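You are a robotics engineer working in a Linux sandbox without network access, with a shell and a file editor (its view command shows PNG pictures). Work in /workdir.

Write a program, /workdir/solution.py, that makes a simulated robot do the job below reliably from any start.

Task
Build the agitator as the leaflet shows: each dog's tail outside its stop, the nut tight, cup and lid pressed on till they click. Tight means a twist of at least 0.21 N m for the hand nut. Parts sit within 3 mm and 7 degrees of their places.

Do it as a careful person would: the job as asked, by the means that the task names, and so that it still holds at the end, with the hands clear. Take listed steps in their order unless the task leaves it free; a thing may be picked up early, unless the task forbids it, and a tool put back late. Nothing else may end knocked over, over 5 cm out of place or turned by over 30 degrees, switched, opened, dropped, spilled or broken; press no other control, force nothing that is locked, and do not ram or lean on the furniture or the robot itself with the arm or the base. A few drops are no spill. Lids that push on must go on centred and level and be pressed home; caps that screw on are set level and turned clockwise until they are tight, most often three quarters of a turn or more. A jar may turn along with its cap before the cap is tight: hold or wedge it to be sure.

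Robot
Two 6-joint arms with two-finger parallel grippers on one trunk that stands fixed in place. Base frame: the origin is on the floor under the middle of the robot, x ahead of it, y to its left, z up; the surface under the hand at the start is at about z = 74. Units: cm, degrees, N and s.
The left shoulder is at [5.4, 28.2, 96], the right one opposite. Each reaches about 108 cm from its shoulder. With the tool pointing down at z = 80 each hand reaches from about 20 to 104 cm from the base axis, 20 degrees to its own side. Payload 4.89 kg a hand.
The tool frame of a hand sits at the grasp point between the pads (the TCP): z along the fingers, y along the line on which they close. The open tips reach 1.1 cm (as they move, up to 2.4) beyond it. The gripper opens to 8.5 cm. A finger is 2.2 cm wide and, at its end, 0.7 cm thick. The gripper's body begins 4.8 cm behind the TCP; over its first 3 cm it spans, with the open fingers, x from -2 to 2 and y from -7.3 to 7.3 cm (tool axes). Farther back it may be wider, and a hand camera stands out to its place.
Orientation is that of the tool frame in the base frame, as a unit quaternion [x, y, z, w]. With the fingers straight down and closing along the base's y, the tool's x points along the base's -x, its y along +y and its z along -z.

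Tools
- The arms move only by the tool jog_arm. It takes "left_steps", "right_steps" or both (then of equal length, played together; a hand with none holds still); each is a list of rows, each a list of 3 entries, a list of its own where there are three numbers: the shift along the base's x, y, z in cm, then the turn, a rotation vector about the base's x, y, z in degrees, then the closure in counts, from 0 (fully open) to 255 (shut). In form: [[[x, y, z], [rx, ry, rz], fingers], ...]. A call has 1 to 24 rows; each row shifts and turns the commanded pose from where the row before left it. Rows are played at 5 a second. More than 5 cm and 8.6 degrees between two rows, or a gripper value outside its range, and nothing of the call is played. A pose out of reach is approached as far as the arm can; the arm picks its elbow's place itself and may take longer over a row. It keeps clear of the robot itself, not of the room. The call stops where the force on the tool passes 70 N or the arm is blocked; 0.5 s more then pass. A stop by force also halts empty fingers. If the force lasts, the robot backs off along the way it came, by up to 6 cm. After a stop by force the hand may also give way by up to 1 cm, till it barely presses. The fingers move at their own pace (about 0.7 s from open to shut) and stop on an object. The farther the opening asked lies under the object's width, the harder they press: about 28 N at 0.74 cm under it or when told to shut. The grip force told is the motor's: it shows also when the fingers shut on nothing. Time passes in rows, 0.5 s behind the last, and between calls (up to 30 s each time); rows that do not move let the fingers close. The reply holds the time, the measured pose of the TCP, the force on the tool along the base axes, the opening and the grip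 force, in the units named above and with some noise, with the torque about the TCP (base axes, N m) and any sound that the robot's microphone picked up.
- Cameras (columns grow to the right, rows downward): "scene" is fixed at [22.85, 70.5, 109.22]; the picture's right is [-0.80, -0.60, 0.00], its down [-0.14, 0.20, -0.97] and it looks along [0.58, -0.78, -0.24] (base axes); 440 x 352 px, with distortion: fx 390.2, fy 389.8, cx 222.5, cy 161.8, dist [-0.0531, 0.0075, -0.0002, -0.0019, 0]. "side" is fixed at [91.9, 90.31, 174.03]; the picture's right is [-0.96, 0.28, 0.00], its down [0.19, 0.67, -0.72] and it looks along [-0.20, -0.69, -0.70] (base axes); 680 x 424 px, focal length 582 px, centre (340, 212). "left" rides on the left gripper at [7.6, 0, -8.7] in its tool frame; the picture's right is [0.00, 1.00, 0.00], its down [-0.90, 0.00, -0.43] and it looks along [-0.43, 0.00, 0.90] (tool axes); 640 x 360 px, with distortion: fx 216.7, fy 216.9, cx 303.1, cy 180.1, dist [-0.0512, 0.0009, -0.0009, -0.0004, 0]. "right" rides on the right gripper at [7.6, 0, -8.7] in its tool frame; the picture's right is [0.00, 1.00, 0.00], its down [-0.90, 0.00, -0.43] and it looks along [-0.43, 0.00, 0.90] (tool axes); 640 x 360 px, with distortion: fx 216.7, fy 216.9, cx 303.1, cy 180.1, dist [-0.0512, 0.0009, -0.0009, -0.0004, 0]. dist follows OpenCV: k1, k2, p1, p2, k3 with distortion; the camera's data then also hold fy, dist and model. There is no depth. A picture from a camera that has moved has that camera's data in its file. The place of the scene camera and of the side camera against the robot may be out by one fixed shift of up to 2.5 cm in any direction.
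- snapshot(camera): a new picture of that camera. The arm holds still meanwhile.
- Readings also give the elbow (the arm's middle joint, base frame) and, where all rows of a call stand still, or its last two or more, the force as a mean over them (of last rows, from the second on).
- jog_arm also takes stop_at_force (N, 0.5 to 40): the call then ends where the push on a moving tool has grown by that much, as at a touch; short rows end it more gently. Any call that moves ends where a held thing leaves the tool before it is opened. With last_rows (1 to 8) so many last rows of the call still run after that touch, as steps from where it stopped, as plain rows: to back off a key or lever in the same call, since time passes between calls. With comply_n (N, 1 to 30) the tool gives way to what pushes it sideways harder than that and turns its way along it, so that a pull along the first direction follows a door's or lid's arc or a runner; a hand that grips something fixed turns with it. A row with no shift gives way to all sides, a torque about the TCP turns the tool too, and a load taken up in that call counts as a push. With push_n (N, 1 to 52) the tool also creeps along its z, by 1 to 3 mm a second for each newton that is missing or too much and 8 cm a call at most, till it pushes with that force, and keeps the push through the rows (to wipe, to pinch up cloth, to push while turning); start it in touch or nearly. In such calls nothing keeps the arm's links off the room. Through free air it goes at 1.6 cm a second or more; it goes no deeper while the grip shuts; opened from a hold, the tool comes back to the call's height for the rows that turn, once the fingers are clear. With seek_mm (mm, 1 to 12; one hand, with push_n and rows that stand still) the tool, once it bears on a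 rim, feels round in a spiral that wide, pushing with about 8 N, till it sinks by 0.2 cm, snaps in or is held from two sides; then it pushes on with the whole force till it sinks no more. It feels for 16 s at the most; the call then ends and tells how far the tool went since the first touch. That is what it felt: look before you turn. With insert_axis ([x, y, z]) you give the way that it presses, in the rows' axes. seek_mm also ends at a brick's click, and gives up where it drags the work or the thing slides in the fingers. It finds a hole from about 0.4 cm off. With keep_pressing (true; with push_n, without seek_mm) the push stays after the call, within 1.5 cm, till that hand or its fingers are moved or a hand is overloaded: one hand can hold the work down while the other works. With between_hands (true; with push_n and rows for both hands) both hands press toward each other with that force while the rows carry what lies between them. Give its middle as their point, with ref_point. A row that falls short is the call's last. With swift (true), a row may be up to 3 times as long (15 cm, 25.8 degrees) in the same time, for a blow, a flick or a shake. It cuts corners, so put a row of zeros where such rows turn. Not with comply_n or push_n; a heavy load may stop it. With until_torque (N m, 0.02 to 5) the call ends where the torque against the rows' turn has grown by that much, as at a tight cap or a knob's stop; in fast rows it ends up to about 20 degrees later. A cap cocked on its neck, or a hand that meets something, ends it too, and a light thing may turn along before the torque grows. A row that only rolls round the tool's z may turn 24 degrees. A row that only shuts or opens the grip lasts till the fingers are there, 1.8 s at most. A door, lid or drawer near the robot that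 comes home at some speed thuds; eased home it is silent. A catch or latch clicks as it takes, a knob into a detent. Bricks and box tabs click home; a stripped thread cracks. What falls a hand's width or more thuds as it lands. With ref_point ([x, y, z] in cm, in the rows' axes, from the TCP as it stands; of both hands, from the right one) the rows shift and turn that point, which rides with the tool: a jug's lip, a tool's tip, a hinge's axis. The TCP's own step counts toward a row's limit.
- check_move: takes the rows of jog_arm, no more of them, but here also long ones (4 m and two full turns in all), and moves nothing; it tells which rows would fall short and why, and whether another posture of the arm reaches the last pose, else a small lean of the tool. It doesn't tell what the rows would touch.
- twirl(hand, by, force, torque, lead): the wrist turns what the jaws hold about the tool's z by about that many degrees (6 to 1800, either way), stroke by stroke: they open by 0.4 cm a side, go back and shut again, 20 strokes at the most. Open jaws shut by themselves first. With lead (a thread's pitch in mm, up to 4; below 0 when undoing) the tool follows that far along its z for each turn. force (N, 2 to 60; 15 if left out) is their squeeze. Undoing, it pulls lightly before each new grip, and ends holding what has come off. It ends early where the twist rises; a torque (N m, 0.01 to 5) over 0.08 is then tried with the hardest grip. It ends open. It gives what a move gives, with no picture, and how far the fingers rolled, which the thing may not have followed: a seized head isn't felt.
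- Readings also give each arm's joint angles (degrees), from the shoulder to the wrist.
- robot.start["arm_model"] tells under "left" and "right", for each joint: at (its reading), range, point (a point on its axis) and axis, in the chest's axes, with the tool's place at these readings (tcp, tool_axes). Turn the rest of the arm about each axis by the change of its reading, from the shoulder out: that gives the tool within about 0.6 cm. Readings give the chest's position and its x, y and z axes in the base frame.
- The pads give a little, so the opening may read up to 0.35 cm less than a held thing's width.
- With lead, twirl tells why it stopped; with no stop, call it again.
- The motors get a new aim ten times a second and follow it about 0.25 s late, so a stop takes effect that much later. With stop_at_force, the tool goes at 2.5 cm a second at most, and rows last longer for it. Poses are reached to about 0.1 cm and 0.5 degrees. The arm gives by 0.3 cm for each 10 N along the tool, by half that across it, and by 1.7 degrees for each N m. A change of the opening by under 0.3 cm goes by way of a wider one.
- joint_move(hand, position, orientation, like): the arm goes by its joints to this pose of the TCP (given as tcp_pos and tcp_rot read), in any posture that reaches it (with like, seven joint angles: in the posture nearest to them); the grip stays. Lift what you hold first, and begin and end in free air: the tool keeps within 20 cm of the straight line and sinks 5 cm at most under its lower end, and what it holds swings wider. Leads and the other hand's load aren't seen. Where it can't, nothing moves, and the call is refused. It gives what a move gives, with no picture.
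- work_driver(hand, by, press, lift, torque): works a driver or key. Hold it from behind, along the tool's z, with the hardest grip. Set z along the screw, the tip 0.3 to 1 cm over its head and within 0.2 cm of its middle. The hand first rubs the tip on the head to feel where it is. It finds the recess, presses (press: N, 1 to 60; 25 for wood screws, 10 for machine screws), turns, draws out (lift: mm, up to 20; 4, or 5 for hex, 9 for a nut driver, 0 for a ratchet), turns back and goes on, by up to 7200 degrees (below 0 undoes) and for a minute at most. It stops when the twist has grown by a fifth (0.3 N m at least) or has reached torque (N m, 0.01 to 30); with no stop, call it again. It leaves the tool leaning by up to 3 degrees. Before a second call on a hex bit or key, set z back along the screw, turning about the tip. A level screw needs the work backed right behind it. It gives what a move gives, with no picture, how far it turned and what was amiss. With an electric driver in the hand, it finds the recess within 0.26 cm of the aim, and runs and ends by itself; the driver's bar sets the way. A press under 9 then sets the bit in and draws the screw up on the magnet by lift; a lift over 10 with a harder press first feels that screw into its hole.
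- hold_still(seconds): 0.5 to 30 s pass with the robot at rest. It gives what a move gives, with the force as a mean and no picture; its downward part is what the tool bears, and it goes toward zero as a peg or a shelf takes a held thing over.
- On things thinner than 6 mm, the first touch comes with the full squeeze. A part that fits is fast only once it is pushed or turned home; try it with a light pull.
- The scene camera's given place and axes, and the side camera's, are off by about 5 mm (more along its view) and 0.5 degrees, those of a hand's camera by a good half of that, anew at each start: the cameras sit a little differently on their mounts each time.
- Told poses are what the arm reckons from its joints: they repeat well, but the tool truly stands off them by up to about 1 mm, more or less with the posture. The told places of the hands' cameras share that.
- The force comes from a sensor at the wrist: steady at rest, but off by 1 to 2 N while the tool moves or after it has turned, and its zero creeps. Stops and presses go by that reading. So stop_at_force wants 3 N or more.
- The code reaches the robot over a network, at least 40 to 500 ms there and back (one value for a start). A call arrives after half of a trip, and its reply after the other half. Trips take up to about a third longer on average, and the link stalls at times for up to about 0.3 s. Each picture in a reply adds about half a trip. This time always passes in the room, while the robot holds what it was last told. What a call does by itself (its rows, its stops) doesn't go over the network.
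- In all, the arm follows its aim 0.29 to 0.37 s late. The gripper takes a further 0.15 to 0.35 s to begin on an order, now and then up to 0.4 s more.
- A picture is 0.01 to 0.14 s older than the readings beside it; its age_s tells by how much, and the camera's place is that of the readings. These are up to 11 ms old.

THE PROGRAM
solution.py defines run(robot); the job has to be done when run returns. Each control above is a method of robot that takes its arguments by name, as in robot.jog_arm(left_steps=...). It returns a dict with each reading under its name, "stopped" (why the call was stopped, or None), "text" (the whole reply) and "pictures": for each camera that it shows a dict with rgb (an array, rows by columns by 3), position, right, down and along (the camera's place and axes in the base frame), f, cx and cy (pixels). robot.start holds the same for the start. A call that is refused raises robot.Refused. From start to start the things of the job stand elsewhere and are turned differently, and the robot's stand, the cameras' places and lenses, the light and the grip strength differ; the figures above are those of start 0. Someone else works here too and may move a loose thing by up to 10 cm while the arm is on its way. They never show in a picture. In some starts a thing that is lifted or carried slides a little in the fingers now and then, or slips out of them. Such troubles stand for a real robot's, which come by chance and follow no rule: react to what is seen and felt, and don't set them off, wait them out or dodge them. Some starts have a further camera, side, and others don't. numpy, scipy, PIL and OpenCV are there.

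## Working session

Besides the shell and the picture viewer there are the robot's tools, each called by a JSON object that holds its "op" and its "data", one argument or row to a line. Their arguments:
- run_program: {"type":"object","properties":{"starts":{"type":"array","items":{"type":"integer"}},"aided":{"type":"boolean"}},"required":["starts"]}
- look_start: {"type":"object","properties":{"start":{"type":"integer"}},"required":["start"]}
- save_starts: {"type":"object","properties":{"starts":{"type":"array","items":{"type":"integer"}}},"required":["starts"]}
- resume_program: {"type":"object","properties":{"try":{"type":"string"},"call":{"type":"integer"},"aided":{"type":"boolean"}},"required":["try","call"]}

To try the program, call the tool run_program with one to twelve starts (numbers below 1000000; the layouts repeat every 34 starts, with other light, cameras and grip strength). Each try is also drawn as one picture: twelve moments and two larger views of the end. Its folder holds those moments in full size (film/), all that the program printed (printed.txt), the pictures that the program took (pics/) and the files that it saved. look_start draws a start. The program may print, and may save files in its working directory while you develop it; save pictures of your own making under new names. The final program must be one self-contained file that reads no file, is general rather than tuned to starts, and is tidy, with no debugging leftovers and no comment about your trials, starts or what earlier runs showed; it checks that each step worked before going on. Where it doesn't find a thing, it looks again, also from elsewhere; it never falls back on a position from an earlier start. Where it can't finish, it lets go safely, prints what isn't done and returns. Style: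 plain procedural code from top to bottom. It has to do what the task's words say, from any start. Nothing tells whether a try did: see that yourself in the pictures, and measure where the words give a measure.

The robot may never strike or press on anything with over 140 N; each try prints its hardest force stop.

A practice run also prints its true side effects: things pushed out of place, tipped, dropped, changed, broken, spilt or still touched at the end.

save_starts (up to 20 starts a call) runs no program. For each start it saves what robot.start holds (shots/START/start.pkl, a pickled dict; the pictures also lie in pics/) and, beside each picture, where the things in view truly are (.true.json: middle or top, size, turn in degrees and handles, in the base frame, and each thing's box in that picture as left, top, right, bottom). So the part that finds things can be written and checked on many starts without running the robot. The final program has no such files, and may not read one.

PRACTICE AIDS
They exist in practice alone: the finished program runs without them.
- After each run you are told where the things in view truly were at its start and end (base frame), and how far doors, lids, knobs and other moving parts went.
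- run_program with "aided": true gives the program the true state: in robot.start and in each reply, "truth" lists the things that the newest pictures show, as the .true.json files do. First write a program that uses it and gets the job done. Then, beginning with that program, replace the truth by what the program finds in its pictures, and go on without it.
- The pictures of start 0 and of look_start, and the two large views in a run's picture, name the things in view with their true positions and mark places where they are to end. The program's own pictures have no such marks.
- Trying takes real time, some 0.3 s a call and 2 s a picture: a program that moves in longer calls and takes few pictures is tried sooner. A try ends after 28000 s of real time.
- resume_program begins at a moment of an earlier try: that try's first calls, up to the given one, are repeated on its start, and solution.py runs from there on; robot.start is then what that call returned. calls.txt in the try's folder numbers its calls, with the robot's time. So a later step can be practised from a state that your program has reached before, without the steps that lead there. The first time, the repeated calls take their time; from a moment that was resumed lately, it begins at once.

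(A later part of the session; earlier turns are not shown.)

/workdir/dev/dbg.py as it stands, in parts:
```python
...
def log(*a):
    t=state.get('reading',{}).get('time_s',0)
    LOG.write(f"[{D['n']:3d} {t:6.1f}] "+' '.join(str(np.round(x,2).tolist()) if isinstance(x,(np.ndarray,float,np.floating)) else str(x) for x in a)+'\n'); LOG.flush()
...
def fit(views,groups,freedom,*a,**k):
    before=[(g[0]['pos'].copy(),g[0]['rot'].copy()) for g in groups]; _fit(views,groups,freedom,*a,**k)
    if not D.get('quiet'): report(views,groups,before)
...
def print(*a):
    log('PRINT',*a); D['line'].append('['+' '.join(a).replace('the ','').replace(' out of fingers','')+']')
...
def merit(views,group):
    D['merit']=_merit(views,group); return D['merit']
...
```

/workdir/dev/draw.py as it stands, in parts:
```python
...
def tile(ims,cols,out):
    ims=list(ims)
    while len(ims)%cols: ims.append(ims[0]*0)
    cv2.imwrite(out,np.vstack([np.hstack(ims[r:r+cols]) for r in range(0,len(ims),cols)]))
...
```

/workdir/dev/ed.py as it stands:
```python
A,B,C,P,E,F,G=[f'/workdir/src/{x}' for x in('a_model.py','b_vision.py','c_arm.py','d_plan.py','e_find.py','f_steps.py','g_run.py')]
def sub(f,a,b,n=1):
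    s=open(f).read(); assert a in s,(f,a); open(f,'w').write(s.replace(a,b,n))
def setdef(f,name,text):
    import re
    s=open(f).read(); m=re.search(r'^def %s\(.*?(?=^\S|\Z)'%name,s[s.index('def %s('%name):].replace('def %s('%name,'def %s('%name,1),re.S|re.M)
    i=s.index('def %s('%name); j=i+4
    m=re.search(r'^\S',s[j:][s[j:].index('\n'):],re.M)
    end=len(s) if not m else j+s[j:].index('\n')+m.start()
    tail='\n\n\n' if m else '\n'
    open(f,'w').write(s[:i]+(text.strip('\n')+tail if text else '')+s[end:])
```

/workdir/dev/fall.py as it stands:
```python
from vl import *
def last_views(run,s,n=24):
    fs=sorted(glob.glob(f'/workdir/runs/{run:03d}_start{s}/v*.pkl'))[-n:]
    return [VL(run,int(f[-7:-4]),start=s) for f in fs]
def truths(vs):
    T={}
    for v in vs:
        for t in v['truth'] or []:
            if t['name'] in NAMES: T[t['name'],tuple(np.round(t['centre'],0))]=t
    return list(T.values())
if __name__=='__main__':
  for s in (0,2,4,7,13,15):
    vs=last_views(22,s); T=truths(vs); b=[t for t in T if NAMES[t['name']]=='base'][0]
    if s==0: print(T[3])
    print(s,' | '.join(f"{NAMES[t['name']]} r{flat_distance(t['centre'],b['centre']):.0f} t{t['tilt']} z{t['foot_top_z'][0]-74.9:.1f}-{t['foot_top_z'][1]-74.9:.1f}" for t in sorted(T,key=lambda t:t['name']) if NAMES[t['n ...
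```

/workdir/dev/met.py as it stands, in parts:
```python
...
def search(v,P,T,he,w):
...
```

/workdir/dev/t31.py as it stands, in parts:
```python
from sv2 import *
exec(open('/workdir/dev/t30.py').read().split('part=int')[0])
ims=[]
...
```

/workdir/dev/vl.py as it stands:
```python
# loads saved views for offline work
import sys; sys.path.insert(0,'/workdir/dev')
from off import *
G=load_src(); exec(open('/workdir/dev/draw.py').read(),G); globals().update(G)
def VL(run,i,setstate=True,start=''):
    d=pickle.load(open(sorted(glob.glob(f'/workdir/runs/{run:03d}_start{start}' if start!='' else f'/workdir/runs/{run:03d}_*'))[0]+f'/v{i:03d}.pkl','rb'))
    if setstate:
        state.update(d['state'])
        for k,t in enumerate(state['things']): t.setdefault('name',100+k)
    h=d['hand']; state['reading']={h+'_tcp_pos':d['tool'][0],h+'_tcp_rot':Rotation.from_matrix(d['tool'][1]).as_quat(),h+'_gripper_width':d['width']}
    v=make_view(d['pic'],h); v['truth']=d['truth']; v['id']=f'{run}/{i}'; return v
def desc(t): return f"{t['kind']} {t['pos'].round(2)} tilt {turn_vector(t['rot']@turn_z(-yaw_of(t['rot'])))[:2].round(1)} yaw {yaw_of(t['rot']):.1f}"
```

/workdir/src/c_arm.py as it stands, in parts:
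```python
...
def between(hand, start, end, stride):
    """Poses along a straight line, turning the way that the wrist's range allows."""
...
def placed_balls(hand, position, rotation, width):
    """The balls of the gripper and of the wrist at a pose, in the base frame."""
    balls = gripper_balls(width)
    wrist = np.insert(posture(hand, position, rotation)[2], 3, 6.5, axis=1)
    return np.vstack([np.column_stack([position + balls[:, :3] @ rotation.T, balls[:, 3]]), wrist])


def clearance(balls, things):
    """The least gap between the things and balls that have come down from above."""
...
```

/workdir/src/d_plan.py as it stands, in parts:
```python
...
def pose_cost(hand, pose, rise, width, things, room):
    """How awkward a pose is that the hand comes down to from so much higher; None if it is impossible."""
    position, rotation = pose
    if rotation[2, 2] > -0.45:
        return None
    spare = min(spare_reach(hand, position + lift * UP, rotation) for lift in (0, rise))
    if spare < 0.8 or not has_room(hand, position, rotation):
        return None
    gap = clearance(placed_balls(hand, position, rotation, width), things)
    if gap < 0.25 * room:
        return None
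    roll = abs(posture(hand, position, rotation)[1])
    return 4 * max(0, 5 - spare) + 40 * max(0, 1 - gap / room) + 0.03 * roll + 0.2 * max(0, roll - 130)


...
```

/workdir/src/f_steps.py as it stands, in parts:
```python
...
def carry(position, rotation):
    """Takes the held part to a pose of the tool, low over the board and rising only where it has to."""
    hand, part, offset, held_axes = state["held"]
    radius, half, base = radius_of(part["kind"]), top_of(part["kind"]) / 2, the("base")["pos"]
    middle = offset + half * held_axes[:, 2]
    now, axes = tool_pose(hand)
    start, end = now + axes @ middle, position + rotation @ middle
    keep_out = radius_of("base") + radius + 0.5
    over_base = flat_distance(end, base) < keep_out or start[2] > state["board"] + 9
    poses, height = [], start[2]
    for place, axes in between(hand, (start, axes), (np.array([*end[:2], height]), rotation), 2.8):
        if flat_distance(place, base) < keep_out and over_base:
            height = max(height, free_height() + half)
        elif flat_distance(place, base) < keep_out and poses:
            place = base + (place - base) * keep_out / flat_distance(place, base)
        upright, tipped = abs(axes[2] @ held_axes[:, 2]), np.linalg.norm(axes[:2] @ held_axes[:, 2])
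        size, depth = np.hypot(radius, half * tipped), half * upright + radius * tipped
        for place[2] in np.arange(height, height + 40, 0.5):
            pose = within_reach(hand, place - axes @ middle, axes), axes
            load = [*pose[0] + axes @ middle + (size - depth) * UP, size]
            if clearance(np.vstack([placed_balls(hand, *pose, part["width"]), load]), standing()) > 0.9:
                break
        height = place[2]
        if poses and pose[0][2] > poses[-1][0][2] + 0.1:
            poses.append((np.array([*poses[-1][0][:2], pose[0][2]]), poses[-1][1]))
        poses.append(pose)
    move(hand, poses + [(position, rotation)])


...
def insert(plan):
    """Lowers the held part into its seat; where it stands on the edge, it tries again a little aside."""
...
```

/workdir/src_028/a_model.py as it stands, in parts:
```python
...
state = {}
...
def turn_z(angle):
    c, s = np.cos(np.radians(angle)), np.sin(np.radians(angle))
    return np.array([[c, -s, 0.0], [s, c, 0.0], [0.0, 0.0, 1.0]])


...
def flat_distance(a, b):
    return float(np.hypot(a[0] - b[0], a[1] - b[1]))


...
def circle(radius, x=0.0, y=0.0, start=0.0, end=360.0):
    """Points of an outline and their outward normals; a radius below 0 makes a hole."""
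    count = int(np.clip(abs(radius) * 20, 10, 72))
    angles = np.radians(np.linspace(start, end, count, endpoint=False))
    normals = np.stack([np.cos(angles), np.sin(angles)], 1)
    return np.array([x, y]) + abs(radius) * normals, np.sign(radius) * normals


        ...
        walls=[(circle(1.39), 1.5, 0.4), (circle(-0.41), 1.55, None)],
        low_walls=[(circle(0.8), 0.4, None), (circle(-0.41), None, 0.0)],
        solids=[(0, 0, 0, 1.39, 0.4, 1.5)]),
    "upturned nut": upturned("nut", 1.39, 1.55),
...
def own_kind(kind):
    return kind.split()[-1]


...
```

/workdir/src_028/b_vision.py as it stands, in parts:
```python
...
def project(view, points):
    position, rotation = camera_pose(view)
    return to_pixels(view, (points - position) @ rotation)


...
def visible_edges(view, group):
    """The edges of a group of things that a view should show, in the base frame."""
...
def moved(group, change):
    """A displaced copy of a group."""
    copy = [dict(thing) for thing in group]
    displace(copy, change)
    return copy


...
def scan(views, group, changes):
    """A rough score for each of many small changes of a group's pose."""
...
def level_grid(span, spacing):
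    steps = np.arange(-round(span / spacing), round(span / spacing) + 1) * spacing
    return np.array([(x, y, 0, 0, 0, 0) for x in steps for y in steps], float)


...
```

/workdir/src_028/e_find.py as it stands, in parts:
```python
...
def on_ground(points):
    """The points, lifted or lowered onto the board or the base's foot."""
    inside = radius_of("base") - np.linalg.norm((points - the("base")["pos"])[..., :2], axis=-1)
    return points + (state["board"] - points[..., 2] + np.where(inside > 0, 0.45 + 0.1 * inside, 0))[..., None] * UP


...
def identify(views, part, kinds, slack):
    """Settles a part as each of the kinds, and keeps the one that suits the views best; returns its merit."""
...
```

```bash
cd /workdir; cat dev/dbg.py; cat dev/lg.sh; cat dev/draw.py; for s in 2 4 7 13; do echo == $s; grep -E "CASE|STOOD|nut:|cup:|LAID|FOUND|Trouble" runs/031_start$s/printed.txt | cut -c1-170 | head -24; done
```

```text
# ================= practice hooks (never part of the final program)
import pickle, time, base64, zlib
LOG=open('log.txt','w'); D=dict(n=0,pic=0,truth=None,t0=time.time(),ims=[])
def log(*a):
    t=state.get('reading',{}).get('time_s',0)
    LOG.write(f"[{D['n']:3d} {t:6.1f}] "+' '.join(str(np.round(x,2).tolist()) if isinstance(x,(np.ndarray,float,np.floating)) else str(x) for x in a)+'\n'); LOG.flush()
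def say(*a):
    log(*a); print(D['n'],*[np.round(x,2).tolist() if isinstance(x,(np.ndarray,float,np.floating)) else x for x in a])
class Proxy:
    def __init__(s,r): s.r=r; s.start=r.start; s.Refused=r.Refused
    def __getattr__(s,name):
        def f(**k):
            r=getattr(s.r,name)(**k); D['n']+=1; D['sound']=D.get('sound',[])+([r['heard']] if r.get('heard') else [])
            if r.get('truth'): D['truth']=r['truth']
            h=k.get('hand') or ('left' if 'left_steps' in k else 'right' if 'right_steps' in k else None)
            if h and h+'_tcp_pos' in r:
                rows=k.get(h+'_steps'); opts={a:b for a,b in k.items() if not a.endswith('steps')}
                d=np.sum([x[0] for x in rows],0) if rows else ''; a=np.sum([x[1] for x in rows],0) if rows else ''
                extra={a:b for a,b in r.items() if not a.startswith(('left','right','chest','time_s','stopped','text','pictures','truth'))}
                state['reading']=r
                for key in extra:
                    if 'leant' in key: note('LEANT '+key)
                log('  ',name,h[0],len(rows or []),d,np.round(a,1) if rows else '',rows[-1][2] if rows else '',opts or '','->',r[h+'_tcp_pos'],'F',r[h+'_wrist_force'],'T',r[h+'_ft_torque'],'w',r[h+'_gripper_width'],r[h+'_gripper_force'],('STOP '+r['stopped']) if r['stopped'] else '',extra or '')
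                if name!='jog_arm' or 'seek_mm' in k: log(r['text'])
            return r
        return f
def true_pose(t):
    c=[from_truth(x) for x in D['truth'] or [] if NAMES.get(x['name'])==own_kind(t['kind'])]
    if not c: return None
    return min(c,key=lambda x:np.linalg.norm(x['pos']-t['pos']))
def vs_truth(t):
    x=true_pose(t)
    return '' if x is None else f" err {np.round(t['pos']-x['pos'],2).tolist()} {wrap(yaw_of(t['rot'])-yaw_of(x['rot']),360 if t['kind']=='dog' else 90):.1f} tilt {x['tilt']}"
_look=look
def look(hand):
    v=_look(hand); v['truth']=D['truth']; D['pic']+=1; v['id']=f"{D['pic']:03d}"
    keep={k:state[k] for k in('things','camera_error','board','held','gripped','middle','forward','hands') if k in state}
    pickle.dump(dict(pic=v['lens'],hand=hand,tool=v['tool'],width=v['width'],state=keep,truth=D['truth'],call=D['n']),open(f"v{v['id']}.pkl",'wb'))
    log('look',v['id'],hand,'noise',v['noise'],'mount',(v['pos']-v['tool'][0])@v['tool'][1])
    return v
def report(views,groups,before):
    for g,(p,r) in zip(groups,before):
        t=g[0]; log('fit',views[-1].get('id'),t['kind'],t['place'],'by',t['pos']-p,np.round(turn_vector(t['rot']@r.T),1),'at',t['pos'],np.round(turn_vector(t['rot']@turn_z(-yaw_of(t['rot'])))[:2],1),round(yaw_of(t['rot']),1),'agree',np.array(agreement(views[-1],g)),vs_truth(t))
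    v=views[-1]; v.setdefault('groups',[]); v['groups']+=[g for g in groups if not any(g[0] is x[0] for x in v['groups'])]
    if 'id' in v: cv2.imwrite(f"o{v['id']}.jpg",draw_view(v,v['groups'],sc=2,text=v['id']),[1,90])
_fit=fit; _follow=follow
def fit(views,groups,freedom,*a,**k):
    before=[(g[0]['pos'].copy(),g[0]['rot'].copy()) for g in groups]; _fit(views,groups,freedom,*a,**k)
    if not D.get('quiet'): report(views,groups,before)
def follow(view,group,*a,**k):
    before=[(group[0]['pos'].copy(),group[0]['rot'].copy())]; q=D.get('quiet'); D['quiet']=1; r=_follow(view,group,*a,**k); D['quiet']=q
    if not q: report([view],[group],before)
    return r
def checkpoint(tag):
    keep={k:v for k,v in state.items() if k not in('robot','balls','views')}
    pickle.dump(dict(state=keep,call=D['n'],step=D.get('step')),open(f'ck_{tag}.pkl','wb')); log('CHECKPOINT',tag)
def restore(robot,blob):
    c=pickle.loads(zlib.decompress(base64.b64decode(blob))); state.update(c['state']); D['n']=c['call']; D['step']=c.get('step')
    state.update(robot=Proxy(robot),balls={})
    state['reading']=robot.start if 'left_tcp_pos' in robot.start else state['reading']; D['truth']=robot.start.get('truth')
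    for i,t in enumerate(state['things']): t.setdefault('name',100+i)

def wrapf(name,before=None,after=None):
    f=globals()[name]
    def g(*a,**k):
        if before: before(*a,**k)
        r=f(*a,**k)
        if after: after(r,*a,**k)
        return r
    globals()[name]=g
def quiet(name):
    f=globals()[name]
    def g(*a,**k):
        q=D.get('quiet'); D['quiet']=1
        try: return f(*a,**k)
        finally: D['quiet']=q
    globals()[name]=g
for n in ('identify','find_base','calibrate','find_leaflet','find_parts','find_fallen'): quiet(n)
def brief(p): return f"{p['hand'][0]}{p['lean']}{'T' if p['lean']==-50 else 'p' if p['way'].aside and p['way'].width>2 else ''}/{p['cost']:.0f}{'R' if 'rest' in p else ''}"
D['line']=[]
def note(x): D['line'].append(x); log('NOTE',x)
def flush():
    if D['line']: _print(' '.join(D['line'])); D['line']=[]
_print=print
def print(*a):
    log('PRINT',*a); D['line'].append('['+' '.join(a).replace('the ','').replace(' out of fingers','')+']')
wrapf('do_step',lambda kind,count:(D.update(step=STEPS.index((kind,count))),checkpoint(kind+str(count)),note(f"| {D['n']}:{kind}")))
wrapf('pick',lambda p:(log('PLAN',{a:b for a,b in p.items() if a!='part'}),note(brief(p))),lambda r,p:D.update(grip=state['reading'][p['hand']+'_gripper_force'],low=0))
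wrapf('lower',lambda h,p,z,*a:D.update(low=D.get('low',0)+(a[-1]==5)))
wrapf('insert',None,lambda r,p:note(f"x{D['low']} {height_of(p['part'])-RELEASE[p['part']['kind']]:+.2f}"))
_merit=merit
def merit(views,group):
    D['merit']=_merit(views,group); return D['merit']
wrapf('is_seated',None,lambda r,views,part:(log('SEATED',r,part['kind'],'merit',D['merit'],vs_truth(part)),note(f"m{D['merit']:.2f}{'' if r else '!'}")))
wrapf('crooked_dog',None,lambda r:note(f"crook{r[0]:.1f}"))
def after_identify(r,views,part,kinds,slack):
    if len(views)==1:
        v=views[0]; t=true_pose(part); log('IDENT',v['id'],part['kind'],r,part['pos'],round(yaw_of(part['rot'])),'up',part['rot'][:,2],vs_truth(part)); (r<.45 or part['kind']!='dog' or (t and t['tilt'])) and note(f"i{part['kind'][0]}{r:.2f}"+(f"({t['tilt']})" if t and t['tilt'] else ''))
        cv2.imwrite(f"o{v['id']}.jpg",draw_view(v,[[part]],sc=2,text=v['id']),[1,90])
wrapf('identify',None,after_identify)
wrapf('rim_brightness',None,lambda r,view,dog:(log('HOLE',view['id'],(true_pose(dog) or {}).get('tilt'),dog['pos'],yaw_of(dog['rot']),'ratio',r),r<0.8 and note(f'h{r:.2f}')))
def rel(p):
    part=p['part']; e=part['pos']-target_of(part['kind'],p['target'],0)[0]; h=yaw_of(tool_pose(p['hand'])[1]@FLIP)
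    log('REL',part['kind'],brief(p),p['way'].heading,'tries',D['low'],'hand frame',(e@turn_z(h))[:2],'part frame',(e@part['rot'])[:2])
wrapf('insert',None,lambda r,p:rel(p))
def odd(r,v):
    T={}
    for x in r:
        for t in x.get('truth') or []:
            if NAMES.get(t['name']) not in (None,'leaflet','base') and (t['tilt']>4 or not 74.85<t['foot_top_z'][0]<75.05) and t['foot_top_z'][0]<84: T[NAMES[t['name']],tuple(t['centre'])]=t['tilt']
    if T: note('ODD'+str(T).replace(' ',''))
wrapf('survey',None,odd)
wrapf('stroke',None,lambda r,h,lean,angle,*a:(log('STROKE',h,lean,angle,r),D.setdefault('tw',[]).append((angle,r))))
wrapf('tighten',None,lambda r:note(f"grip {D.get('grip')} strokes {len(D['tw'])} "+','.join(f'{t:.2f}' for a,t in D['tw'] if a<50)))
wrapf('touch',None,lambda r,h,rad:note(f't{r[1]-h:+.2f}'))
wrapf('survey',lambda v:note(f"S{v}@{D['n']}"),lambda r,v:[log('FOUND',t['kind'],t['place'],t['pos'],round(yaw_of(t['rot']),1),'merit',merit(r,[t])) for t in state['things']]+[log('board',state['board'],'cam',*state['camera_error'].values(),'wall',*state['wall'])])
wrapf('find_fallen',None,lambda r,views,kind:note('F:'+','.join(f"{t['kind']}{merit(views,[t]):.2f}" for t in standing(kind))))
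wrapf('find_stray',None,lambda r,view:r is not None and note(f"stray v{view['id']} {len(r)*(0.3*CELL)**2:.1f}"))
wrapf('clear_stray',None,lambda r,o,v:note('cleared'))
wrapf('grip',lambda p:log('GRIP',{a:b for a,b in p.items() if a not in('part','rest','place')}))
_run=run
def run(robot):
    D['truth']=robot.start.get('truth')
    try:
        if 'BLOB' in globals():
            restore(robot,BLOB); resumed()
        else: _run(Proxy(robot))
    finally:
        note(f"| end {D['n']} {state['reading']['time_s']:.0f}s {D.get('sound')}"); flush()
#!/bin/bash
awk -F'[][]' -v a=$2 -v b=$3 '{n=$2+0} n>=a && n<=b' /workdir/runs/$1/log.txt | grep -v "\] look \|CHECKPOINT" | sed 's/; the commanded pose is now the measured one//; s/(the readings are from after the stop)//; s/\[0.0, 0.0, 0.0\]/0/g; s/{.stop_at_force.: \([0-9]*\)}/sf\1/; s/jog_arm //; s/stopped in row/row/; s/, /,/g' | cut -c1-${4:-210}
def draw_view(view,groups,half=None,sc=3,mask=True,text=''):
    img=view['lens']['rgb'][:,:,::-1].astype(np.float32)
    us=[project(view,visible_edges(view,g)[0]) for g in groups]
    allu=np.vstack(us+[np.zeros((0,2))])
    x0,y0,w,h=0,0,640,360
    if half and len(allu):
        c=(allu.max(0)+allu.min(0))/2; x0=int(np.clip(c[0]-half,0,640-2*half)); y0=int(np.clip(c[1]-half,0,360-2*half)); w=h=2*half
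    elif half: w=h=2*half
    img=img[y0:y0+h,x0:x0+w]; img=(255*np.clip(img/np.percentile(img,99.5),0,1)**.7).astype(np.uint8)
    img=cv2.resize(img,None,fx=sc,fy=sc,interpolation=cv2.INTER_CUBIC)
    if mask:
        m=cv2.resize(view['free'][y0:y0+h,x0:x0+w].astype(np.uint8),None,fx=sc,fy=sc,interpolation=cv2.INTER_NEAREST)
        cv2.drawContours(img,cv2.findContours(m,cv2.RETR_LIST,cv2.CHAIN_APPROX_SIMPLE)[0],-1,(0,160,160),1)
    for k,u in enumerate(us):
        for a in (u-[x0,y0]+.5)*sc-.5: cv2.circle(img,(int(round(a[0])),int(round(a[1]))),1,[(0,0,255),(0,255,0),(255,0,255)][k%3],-1)
    cv2.putText(img,text,(3,14),0,0.5,(0,255,255),1)
    return img
def tile(ims,cols,out):
    ims=list(ims)
    while len(ims)%cols: ims.append(ims[0]*0)
    cv2.imwrite(out,np.vstack([np.hstack(ims[r:r+cols]) for r in range(0,len(ims),cols)]))
NAMES={'agitator base':'base','thrust ring':'ring','auger':'auger','dog cam':'cam','drive dog':'dog','retainer disc':'disc','hand nut':'nut','softener cup':'cup','cup lid':'lid','leaflet':'leaflet'}
def from_truth(t):
    k=NAMES.get(t['name'])
    if not k: return None
    p=np.array([*t['centre'][:2],t['foot_top_z'][0]]); y=t['yaw']
    if k=='dog': p=p+turn_z(y)@[-.17,-.57,0]; y+=67
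    if k=='leaflet': y+=90; p=p+turn_z(y)@[-9.65,0,0]
    return dict(new_thing(k,p,y),tilt=t['tilt'])
== 2
| 0:ring S0@4 t-0.08 l40/24 [ring: base is not where it was] S1@50 l40/24 x1 -0.44 m0.57 | 96:auger l20/7 x1 -0.03 m0.77 [The agitator is built.] | 118:lying nut l40/24R 
| 427:lying cup r30/14R S1@439 ODD{('nut',(66.2,-11.2,76.2)):90,('cup',(76.2,-19.9,79.6)):90} F:lying cup0.62 v174 true t90 r30/21R STOOD S2@479 ODD{('nut',(66.2,-11.2,76
| 505:upturned cup r-30/13R [part is out of reach] S1@519 ODD{('nut',(66.2,-11.2,76.2)):90,('cup',(75.8,-19.4,79.7)):90} F:lying cup0.67 v202 true t90 l-30/29R r30/18R [f
== 4
| 377:lying cup r-30/16R S1@395 ODD{('nut',(66.5,18.6,76.2)):90,('cup',(82.2,20.6,79.7)):90} F:lying cup0.61 v158 true t90 l30/21R STOOD S2@436 ODD{('nut',(66.5,18.6,76.2
| 461:upturned cup l-30/14R [part is out of reach] S1@475 ODD{('nut',(66.5,18.6,76.2)):90,('cup',(73.8,22.2,79.7)):90,('cup',(75.2,18.2,79.7)):90} F:lying cup0.56 v186 tr
== 7
| 226:upturned nut l40/29R [fingers met something over nut] S1@233 ODD{('nut',(70.7,16.3,76.2)):90} F:lying nut0.56 v100 true t90 l40/32R [nut slipped] S2@269 ODD{('nut',
| 384:lying cup r-30/15R S1@399 ODD{('nut',(69.2,-27.7,75.7)):180,('cup',(87.8,20.4,79.7)):90} F:lying cup0.66 v159 true t90 l35/39R l30/19R [fingers did not get cup] S2@
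== 13
| 118:upturned nut l40/26R l40/31R [fingers met something over upturned nut] S1@142 ODD{('nut',(68.0,14.1,76.2)):90} F:lying nut0.62 v058 true t90 l40/30R [fingers met so
| 287:lying cup r30/16R S1@302 ODD{('nut',(66.2,38.6,75.7)):180,('cup',(72.8,-16.0,79.6)):90} F:lying cup0.60 v116 true t90 r35/23R [fingers did not get cup] S2@338 ODD{(
| 404:upturned cup l-30/15R [part is out of reach] S1@418 ODD{('nut',(66.2,38.6,75.7)):180,('cup',(82.2,24.5,79.6)):90} F:lying cup0.67 v158 true t90 l-30/28R r30/17R [fi
```

```bash
cd /workdir; cp -r src src_031; cat > /tmp/e1.py <<'EOF'
import sys; sys.path.insert(0,'/workdir/dev')
from ed import *
sub(F,'''    over_base = flat_distance(end, base) < keep_out or start[2] > state["board"] + 9
    poses, height = [], start[2]
    for place, axes in between(hand, (start, axes), (np.array([*end[:2], height]), rotation), 2.8):
''','''    line = between(hand, (start, axes), (np.array([*end[:2], start[2]]), rotation), 2.8)
    over_base = flat_distance(end, base) < keep_out or start[2] > state["board"] + 9 \\
        or min(flat_distance(place, base) for place, _ in line) < 0.6 * keep_out
    poses, height = [], start[2]
    for place, axes in line:
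''')
sub(P,'''    gap = clearance(placed_balls(hand, position, rotation, width), things)
    if gap < 0.25 * room:
        return None
''','''    balls = placed_balls(hand, position, rotation, width)
    gap = clearance(balls, things)
    if gap < 0.25 * room or balls[:, 2].min() < state["board"] - 0.2:
        return None
''')
EOF
python /tmp/e1.py
cat > dev/t48.py <<'EOF'
from fall import *
ims=[]
for s,ids in ((4,(30,)),(7,(30,)),(2,(45,72,73))):
    for i in ids:
        v=VL(31,i,start=s); nut=[t for t in state['things'] if own_kind(t['kind'])=='nut']; t=[t for t in v['truth'] if t['name']=='hand nut']
        if not nut: continue
        print(s,i,'dist',np.linalg.norm(v['pos']-nut[0]['pos']).round(1),desc(nut[0]),t and (t[0]['centre'],t[0]['tilt'],t[0]['yaw']))
        for kind,flip in (('nut',0),('upturned nut',0),('lying nut',0)):
            p=dict(nut[0]); r=identify([v],p,[kind],0.7); print('   ',round(r,2),desc(p))
            if kind=='lying nut':
                q=moved([p],np.array([0,0,0,0,0,180.]))
                best=[]
                for d in np.arange(-.6,.61,.2):
                    qq=moved(q,np.array([*(d*p['rot'][:,0]),0,0,0])); fit([v],[qq],(0.5,0.5,0,0,0,5)); best.append(merit([v],qq))
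                print('    flipped',np.round(best,2))
EOF
cd dev; python t48.py; grep -n "close v" ../runs/031_start*/log.txt
```

```text
4 30 dist 13.6 lying nut [65.85 18.61 74.85] tilt [0. 0.] yaw 60.0 ([66.5, 18.6, 76.2], 90, -33.0)
    0.19 nut [66.65 19.2  74.85] tilt [0. 0.] yaw -0.0
    0.2 upturned nut [66.58 19.19 74.85] tilt [0. 0.] yaw 0.0
    0.49 lying nut [66.54 19.05 74.85] tilt [0. 0.] yaw -123.4
    flipped [0.18 0.1  0.12 0.23 0.53 0.53 0.31]
7 30 dist 13.7 lying nut [70.05 16.52 74.89] tilt [0. 0.] yaw 60.0 ([70.7, 16.3, 76.2], 90, 156.0)
    0.22 nut [70.69 16.23 74.89] tilt [0. 0.] yaw 0.0
    0.21 upturned nut [70.79 16.24 74.89] tilt [0. 0.] yaw -0.0
    0.23 lying nut [70.03 16.03 74.89] tilt [0. 0.] yaw 163.4
    flipped [0.3  0.25 0.19 0.24 0.1  0.2  0.13]
2 45 dist 13.6 lying nut [66.13  9.42 74.99] tilt [0. 0.] yaw 30.0 ([66.4, 9.0, 76.2], 90, -56.0)
    0.2 nut [65.84  9.35 74.99] tilt [0. 0.] yaw -0.0
    0.23 upturned nut [65.88  9.35 74.99] tilt [0. 0.] yaw 0.0
    0.56 lying nut [66.5   9.13 74.99] tilt [0. 0.] yaw 33.6
    flipped [0.34 0.14 0.16 0.3  0.46 0.46 0.35]
2 72 dist 16.6 upturned nut [66.49 12.4  74.99] tilt [-0. -0.] yaw 0.0 ([66.4, 12.3, 75.7], 180, -7.0)
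    0.47 nut [66.07 12.2  74.99] tilt [0. 0.] yaw 0.0
    0.63 upturned nut [66.46 12.38 74.99] tilt [0. 0.] yaw 0.0
    0.27 lying nut [66.09 12.3  74.99] tilt [0. 0.] yaw -149.5
    flipped [0.16 0.15 0.17 0.15 0.26 0.26 0.26]
2 73 dist 14.5 upturned nut [66.46 12.38 74.99] tilt [-0. -0.] yaw 0.0 ([66.4, 12.3, 75.7], 180, -7.0)
    0.39 nut [65.99 12.15 74.99] tilt [0. 0.] yaw -0.0
    0.59 upturned nut [66.57 12.44 74.99] tilt [0. 0.] yaw 0.0
    0.19 lying nut [65.91 12.17 74.99] tilt [0. 0.] yaw -162.3
    flipped [0.18 0.18 0.17 0.18 0.17 0.17 0.17]
../runs/031_start13/log.txt:158:[ 92  216.7] NOTE close v030 t0
../runs/031_start2/log.txt:220:[131  288.7] NOTE close v045 t90
../runs/031_start4/log.txt:159:[ 93  196.2] NOTE close v030 t90
../runs/031_start7/log.txt:155:[ 89  192.9] NOTE close v030 t90
```

```bash
cd /workdir/dev; cat > t49.py <<'EOF'
from fall import *
ims=[]
def crop(v,c,h,size=360):
    u=project(v,c[None])[0]; x,y=u.astype(int); im=np.pad(v['lens']['rgb'],((60,60),(60,60),(0,0)))[y+60-h:y+60+h,x+60-h:x+60+h,::-1].astype(np.float32)
    im=(255*np.clip(im/np.percentile(im,99.5),0,1)**.6).astype(np.uint8)
    return cv2.resize(im,(size,size),interpolation=cv2.INTER_CUBIC),lambda p:((project(v,p)-[x-h,y-h]+.5)*size/2/h-.5)
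for s,i,yaw in ((4,30,57),(7,30,66),(2,45,34),(2,73,0)):
    v=VL(31,i,start=s); nut=[t for t in state['things'] if own_kind(t['kind'])=='nut']; t=[t for t in v['truth'] if t['name']=='hand nut'][0]
    im,pr=crop(v,np.array(t['centre']),45); im2=im.copy()
    p=dict(nut[0],pos=np.array([*t['centre'][:2],nut[0]['pos'][2]]),rot=turn_z(yaw)); fit([v],[[p]],(0.5,0.5,0,0,0,5)); print(merit([v],[p]),desc(p))
    for a in pr(visible_edges(v,[p])[0]): cv2.circle(im2,tuple(int(round(x)) for x in a),1,(0,0,255),-1)
    ims.append(np.vstack([im,im2]))
tile(ims,4,'/tmp/up.png')
EOF
python t49.py
```

```text
0.42552919843131987 lying nut [66.52 18.63 74.85] tilt [0. 0.] yaw 56.5
0.4801633170583657 lying nut [70.71 16.32 74.89] tilt [0. 0.] yaw 66.4
0.5589462557794749 lying nut [66.5   9.13 74.99] tilt [0. 0.] yaw 33.7
0.5935073659245718 upturned nut [66.57 12.44 74.99] tilt [0. 0.] yaw 0.0
```

View /tmp/up.png

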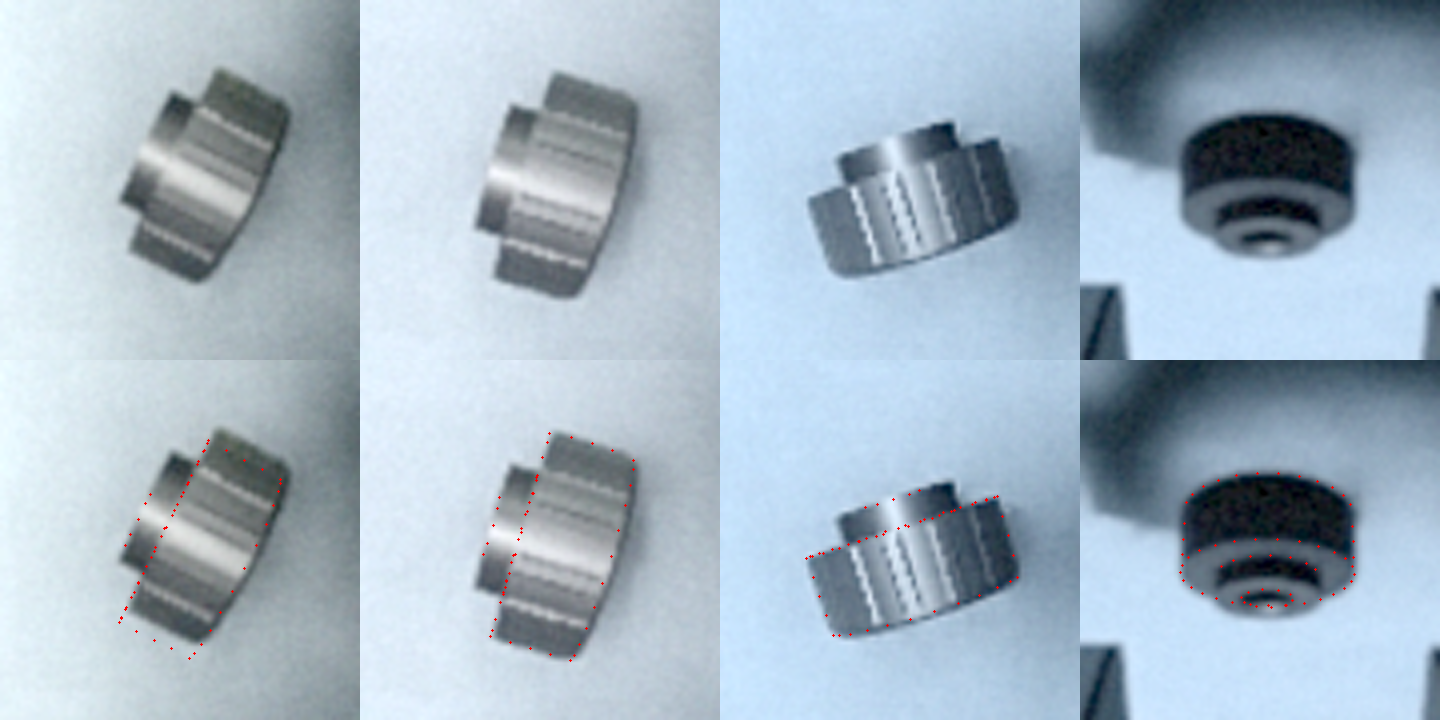

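```bash
cd /workdir; cat > /tmp/e1.py <<'EOF'
import sys; sys.path.insert(0,'/workdir/dev')
from ed import *
sub(A,'''        low_walls=[(circle(0.8), 0.4, None), (circle(-0.41), None, 0.0)],
        solids=[(0, 0, 0, 1.39, 0.4, 1.5)]),''','''        low_walls=[(circle(0.8), 0.4, 0.0), (circle(-0.41), None, 0.0)],
        solids=[(0, 0, 0, 1.39, 0.4, 1.5), (0, 0, 0, 0.8, 0, 0.4)]),''')
EOF
python /tmp/e1.py; cd dev; sed -i 's/\[kind\],0.7)/[kind],1.2)/' t48.py; python t48.py; python t49.py
```

```text
4 30 dist 13.6 lying nut [65.85 18.61 74.85] tilt [0. 0.] yaw 60.0 ([66.5, 18.6, 76.2], 90, -33.0)
    0.19 nut [66.65 19.2  74.85] tilt [0. 0.] yaw -0.0
    0.24 upturned nut [66.57 19.16 74.85] tilt [0. 0.] yaw 0.1
    0.56 lying nut [66.34 18.75 74.85] tilt [0. 0.] yaw 56.6
    flipped [0.3  0.13 0.33 0.32 0.48 0.48 0.15]
7 30 dist 13.7 lying nut [70.05 16.52 74.89] tilt [0. 0.] yaw 60.0 ([70.7, 16.3, 76.2], 90, 156.0)
    0.22 nut [70.69 16.23 74.89] tilt [0. 0.] yaw 0.0
    0.21 upturned nut [70.79 16.41 74.89] tilt [0. 0.] yaw 0.0
    0.21 lying nut [70.37 17.02 74.89] tilt [0. 0.] yaw -17.6
    flipped [0.21 0.2  0.22 0.18 0.16 0.23 0.28]
2 45 dist 13.6 lying nut [66.13  9.42 74.99] tilt [0. 0.] yaw 30.0 ([66.4, 9.0, 76.2], 90, -56.0)
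    0.2 nut [65.84  9.35 74.99] tilt [0. 0.] yaw -0.0
    0.25 upturned nut [66.79  9.5  74.99] tilt [0. 0.] yaw -0.1
    0.59 lying nut [66.5   9.13 74.99] tilt [0. 0.] yaw 33.6
    flipped [0.33 0.17 0.19 0.35 0.44 0.44 0.32]
2 72 dist 16.6 upturned nut [66.49 12.4  74.99] tilt [-0. -0.] yaw 0.0 ([66.4, 12.3, 75.7], 180, -7.0)
    0.47 nut [66.07 12.2  74.99] tilt [0. 0.] yaw 0.0
    0.61 upturned nut [66.46 12.38 74.99] tilt [0. 0.] yaw 0.0
    0.27 lying nut [66.09 12.3  74.99] tilt [0. 0.] yaw -149.5
    flipped [0.2  0.2  0.19 0.18 0.23 0.24 0.24]
2 73 dist 14.5 upturned nut [66.46 12.38 74.99] tilt [-0. -0.] yaw 0.0 ([66.4, 12.3, 75.7], 180, -7.0)
    0.39 nut [65.99 12.15 74.99] tilt [0. 0.] yaw -0.0
    0.59 upturned nut [66.57 12.44 74.99] tilt [0. 0.] yaw 0.0
    0.23 lying nut [65.14 11.27 74.99] tilt [0. 0.] yaw -177.2
    flipped [0.17 0.18 0.18 0.15 0.24 0.25 0.22]
0.42767757638169196 lying nut [66.54 18.62 74.85] tilt [0. 0.] yaw 56.7
0.5122357571874252 lying nut [70.73 16.33 74.89] tilt [0. 0.] yaw 66.5
0.5849665371274493 lying nut [66.5   9.13 74.99] tilt [0. 0.] yaw 33.7
0.5856817070576366 upturned nut [66.57 12.43 74.99] tilt [0. 0.] yaw 0.0
```

```bash
cd /workdir/dev; cat > t50.py <<'EOF'
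from fall import *
for s,i in ((4,30),(7,30),(2,45)):
    v=VL(31,i,start=s); nut=[t for t in state['things'] if own_kind(t['kind'])=='nut'][0]
    group=[dict(nut,pos=on_ground(nut['pos']),rot=np.eye(3))]
    for step,sp in ((15,.15),(7.5,.1)):
        shifts=level_grid(1.2,sp); out=[]
        for yaw in np.arange(-180,180,step):
            sc=scan([v],moved(group,np.array([0,0,0,0,0,yaw])),shifts); out.append((sc.max(),*shifts[sc.argmax(),:5],yaw))
        out.sort(reverse=True); r=[]
        for o in out[:6]:
            g=moved(group,np.array(o[1:])); fit([v],[g],(0.5,0.5,0,0,0,5),(3,2,1.5)); r.append(f"{o[-1]:.0f}:{o[0]:.2f}>{merit([v],g):.2f}")
        print(s,step,r)
EOF
python t50.py
```

```text
4 15 ['60:0.34>0.56', '-45:0.22>0.24', '-120:0.21>0.48', '-30:0.21>0.23', '150:0.20>0.25', '135:0.17>0.22']
4 7.5 ['60:0.32>0.56', '52:0.27>0.56', '-38:0.25>0.28', '-120:0.23>0.49', '-30:0.23>0.21', '142:0.23>0.20']
7 15 ['-15:0.22>0.21', '-120:0.22>0.44', '-30:0.21>0.27', '165:0.21>0.20', '-180:0.20>0.17', '150:0.19>0.20']
7 7.5 ['68:0.41>0.51', '-112:0.34>0.45', '-30:0.24>0.28', '60:0.23>0.50', '-120:0.23>0.44', '158:0.22>0.22']
2 15 ['30:0.31>0.59', '-60:0.26>0.36', '120:0.24>0.30', '-45:0.22>0.27', '-150:0.22>0.43', '-75:0.20>0.26']
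2 7.5 ['30:0.42>0.59', '38:0.28>0.59', '-60:0.26>0.36', '-52:0.26>0.33', '120:0.25>0.30', '-68:0.24>0.27']
```

```bash
cd /workdir; for s in 2 4 7 13; do grep -n "PRINT.*did not get the cup" runs/031_start$s/log.txt | cut -c1-80; done; n=$(grep "PRINT.*did not get the cup" runs/031_start13/log.txt | head -1 | sed 's/^\[ *\([0-9]*\).*/\1/'); dev/lg.sh 031_start13 $((n-9)) $n 230; echo; grep -h -A6 "GRIP.*width=0.44" runs/031_start*/log.txt | grep "jog_arm . 2 \[0.0, 0.0, 0.0\]" | grep " 255 " | sed 's/.* w //' | tr '\n' ';'
```

```text
1022:[568 1358.2] PRINT the fingers did not get the cup
947:[522 1253.2] PRINT the fingers did not get the cup
1012:[558 1348.7] PRINT the fingers did not get the cup
825:[449 1063.2] PRINT the fingers did not get the cup
601:[337  848.2] PRINT the fingers did not get the cup
831:[468 1234.4] PRINT the fingers did not get the cup
895:[503 1339.5] PRINT the fingers did not get the cup
[328  801.7] NOTE ODD{('nut',(66.2,38.6,75.7)):180,('cup',(72.8,-16.0,79.6)):90}
[328  801.7] FOUND base table [81.39,2.27,74.9] -1.2 merit 0.72
[328  801.7] FOUND auger built [81.39,2.27,85.35] 0.0 merit 0.68
[328  801.7] FOUND ring built [81.39,2.27,84.5] 0.0 merit 0.59
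[328  801.7] FOUND leaflet table [96.81,-21.5,74.91] -1.0 merit 0.48
[328  801.7] FOUND lid table [85.87,-40.47,74.91] -0.0 merit 0.77
[328  801.7] FOUND disc table [90.28,37.77,74.91] 0.0 merit 0.58
[328  801.7] FOUND cam table [68.13,-28.88,74.91] 7.8 merit 0.54
[328  801.7] FOUND rest table [72.12,30.93,74.91] -0.0 merit 0.67
[328  801.7] FOUND nut table [66.37,38.5,74.91] -0.0 merit 0.53
[328  801.7] FOUND dog table [62.39,-20.7,74.91] 95.1 merit 0.66
[328  801.7] FOUND dog table [89.16,-28.2,74.91] 38.3 merit 0.63
[328  801.7] FOUND dog table [80.51,-30.46,74.91] -166.8 merit 0.63
[328  801.7] FOUND dog table [63.39,-5.43,74.91] -74.5 merit 0.59
[328  801.7] board 74.91 cam [0.27,0.12,0.15,-0.39,0.0,-0.11] [-0.1,0.16,-0.54,-0.26,-0.43,-0.56] wall [88.51,-60.12,73.88] [0.01,1.0,0.0]
[328  801.7] NOTE F:lying cup0.60
[328  801.7] NOTE v116 true t90
[328  801.7] PLAN {'cost': 23.40498554805332,'hand': 'right','way': Way(heading=None,width=0.44,low=6.2,gap=2.0,ahead=0,aside=4.53,effort=0,leans=(0,5,10,15,20,25,30,35,40,-10,-20,-30,-40),slack=0.3,room=1.2),'lean': 35,'pick': np
[328  801.7] NOTE r35/23R
[329  836.6]    r 17 [-0.99,-10.39,-20.72] [51.4,-18.7,32.8] 181  -> [67.98,-25.66,83.13] F [-0.2,3.9,2.3] T [-0.66,0.07,0.03] w 2.48 0.1  
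[330  836.6] fit 117 cup table by [-0.03,-0.12,-0.01] [0.0,-0.0,0.3] at [72.63,-11.95,79.64] [89.9,3.0] -88.1 agree [0.64,223.0]  err [-0.17,4.05,5.44] -0.1 tilt 90
[331  838.5]    r 1 [0.24,2.92,-2.09] [0.2,0.3,0.3] 181  -> [68.22,-22.79,81.07] F [-0.4,4.1,2.5] T [-0.7,0.05,0.01] w 2.48 0.2  
[332  838.5] fit 118 cup table by [0.01,0.02,-0.01] [-0.0,-0.0,0.0] at [72.64,-11.93,79.63] [89.9,3.0] -88.1 agree [0.63,209.0]  err [-0.16,4.07,5.43] -0.1 tilt 90
[332  838.5] GRIP {'cost': 23.40498554805332,'hand': 'right','way': Way(heading=None,width=0.44,low=6.2,gap=2.0,ahead=0,aside=4.53,effort=0,leans=(0,5,10,15,20,25,30,35,40,-10,-20,-30,-40),slack=0.3,room=1.2),'lean': 35,'pick': np
[333  840.5]    r 1 [0.02,0.07,-0.03] [-0.3,0.1,0.1] 181  -> [68.24,-22.66,81.06] F [-1.0,3.7,2.0] T [-0.6,0.0,-0.06] w 2.48 0.0  
[334  843.0]    r 8 [0.1,1.78,-1.23] 0 181 sf6 -> [68.33,-20.97,79.85] F [0.1,0.4,1.0] T [-0.17,0.01,0.01] w 2.48 0.0  
[335  845.2]    r 2 0 0 255  -> [68.26,-20.89,79.82] F [0.1,0.3,0.6] T [-0.12,0.04,0.04] w 0.84 22.7  
[336  847.0]    r 2 0 0 181  -> [68.26,-20.88,79.82] F [0.3,0.5,0.5] T [-0.12,0.02,0.03] w 2.48 0.0  
[337  848.2]    r 1 [-0.19,-3.28,2.28] 0 181  -> [68.12,-24.2,82.09] F [0.2,0.7,0.6] T [-0.14,0.03,0.01] w 2.48 0.0  
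[337  848.2] PRINT the fingers did not get the cup

0.55 21.7  ;0.84 22.7  ;0.53 20.9  ;0.55 20.9  ;0.55 21.4  ;0.79 22.8  ;0.84 22.8  ;0.55 21.4  ;0.56 33.4  ;0.56 32.5  ;0.56 33.1  ;0.56 32.9  ;0.84 34.7  ;0.56 32.8  ;0.55 34.9  ;0.55 34.7  ;0.55 35.0  ;0.55 35.2  ;0.79 36.8  ;0.79 37.0  ;0.55 35.4  ;0.55 28.8  ;0.55 29.4  ;0.81 30.7  ;0.59 29.3  ;
```

```bash
cd /workdir; python - <<'EOF'
import glob,re
out={}
for f in glob.glob('runs/0[23][0-9]_start*/log.txt'):
    L=open(f).read().split('\n')
    for i,l in enumerate(L):
        if 'GRIP' in l and 'width=0.44' in l:
            lean=re.search(r"'lean': (-?\d+)",l).group(1); R='R' if 'NOTE' in ''.join(x for x in L[i-9:i] if x.endswith('R')) else ''
            for m in L[i+1:i+7]:
                if ' 255 ' in m:
                    out.setdefault((int(lean),R),[]).append(re.search(r' w (\S+)',m).group(1)); break
for k in sorted(out): print(k,out[k])
EOF
n=$(grep "PRINT.*did not get the cup" runs/031_start2/log.txt | head -1 | sed 's/^\[ *\([0-9]*\).*/\1/'); dev/lg.sh 031_start2 $((n-8)) $n 200 | cut -c1-200;  grep "GRIP.*width=0.44" runs/031_start2/log.txt | sed 's/.way.: Way([^)]*)[^)]*)//' | cut -c1-200
```

```text
(-30, 'R') ['0.55', '0.55', '0.55', '0.55', '0.55', '0.55', '0.55', '0.55', '0.56', '0.56']
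(0, '') ['0.48', '0.44', '0.49', '0.44', '0.45', '0.45']
(5, '') ['0.49']
(10, '') ['0.44', '0.48']
(15, '') ['0.47', '0.48', '0.48', '0.48', '0.48', '0.48', '0.48', '0.52', '0.48', '0.48', '0.52']
(20, '') ['0.48', '0.52', '0.51', '0.53', '0.53', '0.52', '0.53', '0.51']
(25, '') ['0.51']
(30, 'R') ['0.81', '0.55', '0.53', '0.79', '0.84', '0.55', '0.79', '0.79', '0.56', '0.56', '0.84', '0.56']
(35, 'R') ['0.55', '0.59', '0.84']
[560 1347.2]    r 22 [21.63,27.72,-28.31] [48.7,28.8,-67.2] 181  -> [71.1,-29.34,82.89] F [-1.4,-2.9,7.9] T [-0.78,0.01,-0.16] w 2.48 0.1  
[561 1347.2] fit 205 cup table by [0.12,0.67,-0.01] [0.0,0.0,0.8] at [76.07,-14.63,79.71] [90.0,1.2] -89.2 agree [0.46,231.0]  err [-0.03,4.17,6.81] -0.2 tilt 90
[562 1348.9]    r 2 [0.42,3.88,-1.96] [0.0,0.9,0.8] 181  -> [71.5,-25.45,80.91] F [-1.8,-3.4,7.7] T [-0.73,-0.05,-0.23] w 2.48 0.1  
[563 1348.9] fit 206 cup table by [-0.04,-0.02,-0.05] [0.0,0.0,1.0] at [76.03,-14.64,79.66] [90.0,2.8] -88.2 agree [0.58,211.0]  err [-0.07,4.16,6.76] 0.8 tilt 90
[563 1348.9] GRIP {'cost': 18.469129828986496,'hand': 'right','way': Way(heading=None,width=0.44,low=6.2,gap=2.0,ahead=0,aside=4.53,effort=0,leans=(0,5,10,15,20,25,30,35,40,-10,-20,-30,-40),slack=0.3,
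[564 1350.3]    r 1 [0.22,-0.1,0.05] [0.1,0.9,0.9] 181  -> [71.72,-25.59,81.01] F [-1.6,-3.5,7.6] T [-0.71,-0.06,-0.23] w 2.48 0.0  
[565 1352.7]    r 8 [0.02,1.96,-1.13] 0 181 sf6 -> [71.7,-23.67,79.84] F [0.0,-0.6,0.0] T [0.07,0.0,0.01] w 2.48 0.1  
[566 1354.5]    r 2 0 0 255  -> [71.74,-23.69,79.99] F [0.5,-0.2,3.1] T [0.05,-0.18,-0.02] w 0.84 34.7  
[567 1356.1]    r 2 0 0 181  -> [71.76,-23.69,79.79] F [0.4,-0.3,-0.1] T [0.03,0.05,0.06] w 2.45 0.2  
[568 1358.2]    r 2 [-0.04,-3.47,1.99] 0 181  -> [71.68,-27.12,81.84] F [0.3,0.2,-0.4] T [0.05,0.04,0.04] w 2.45 0.2  
[568 1358.2] PRINT the fingers did not get the cup
[431  988.4] GRIP {'cost': 14.180046534674656, 'hand': 'right', , 'lean': 30, 'pick': np.float64(-20.200674278824625), 'put': np.float64(-38.929132437018254), 'target': 22}
[469 1093.7] GRIP {'cost': np.float64(20.54213707994239), 'hand': 'right', , 'lean': 30, 'pick': np.float64(-54.25481002583033), 'put': np.float64(5.344543045227191), 'target': 1}
[509 1202.4] GRIP {'cost': 12.891526016366939, 'hand': 'right', , 'lean': -30, 'pick': np.float64(-24.652199514496946), 'put': np.float64(1.860100875025715), 'target': 18}
[550 1314.4] GRIP {'cost': 28.997337076960854, 'hand': 'left', , 'lean': -30, 'pick': np.float64(20.417622177750083), 'put': np.float64(-88.21241395276132), 'target': 21}
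[563 1348.9] GRIP {'cost': 18.469129828986496, 'hand': 'right', , 'lean': 30, 'pick': np.float64(-84.10606855871754), 'put': np.float64(5.344543045227191), 'target': 1}
[600 1451.3] GRIP {'cost': 17.9627676513816, 'hand': 'right', , 'lean': 30, 'pick': np.float64(75.14407740681837), 'put': np.float64(13.048701270230042), 'target': 0}
```

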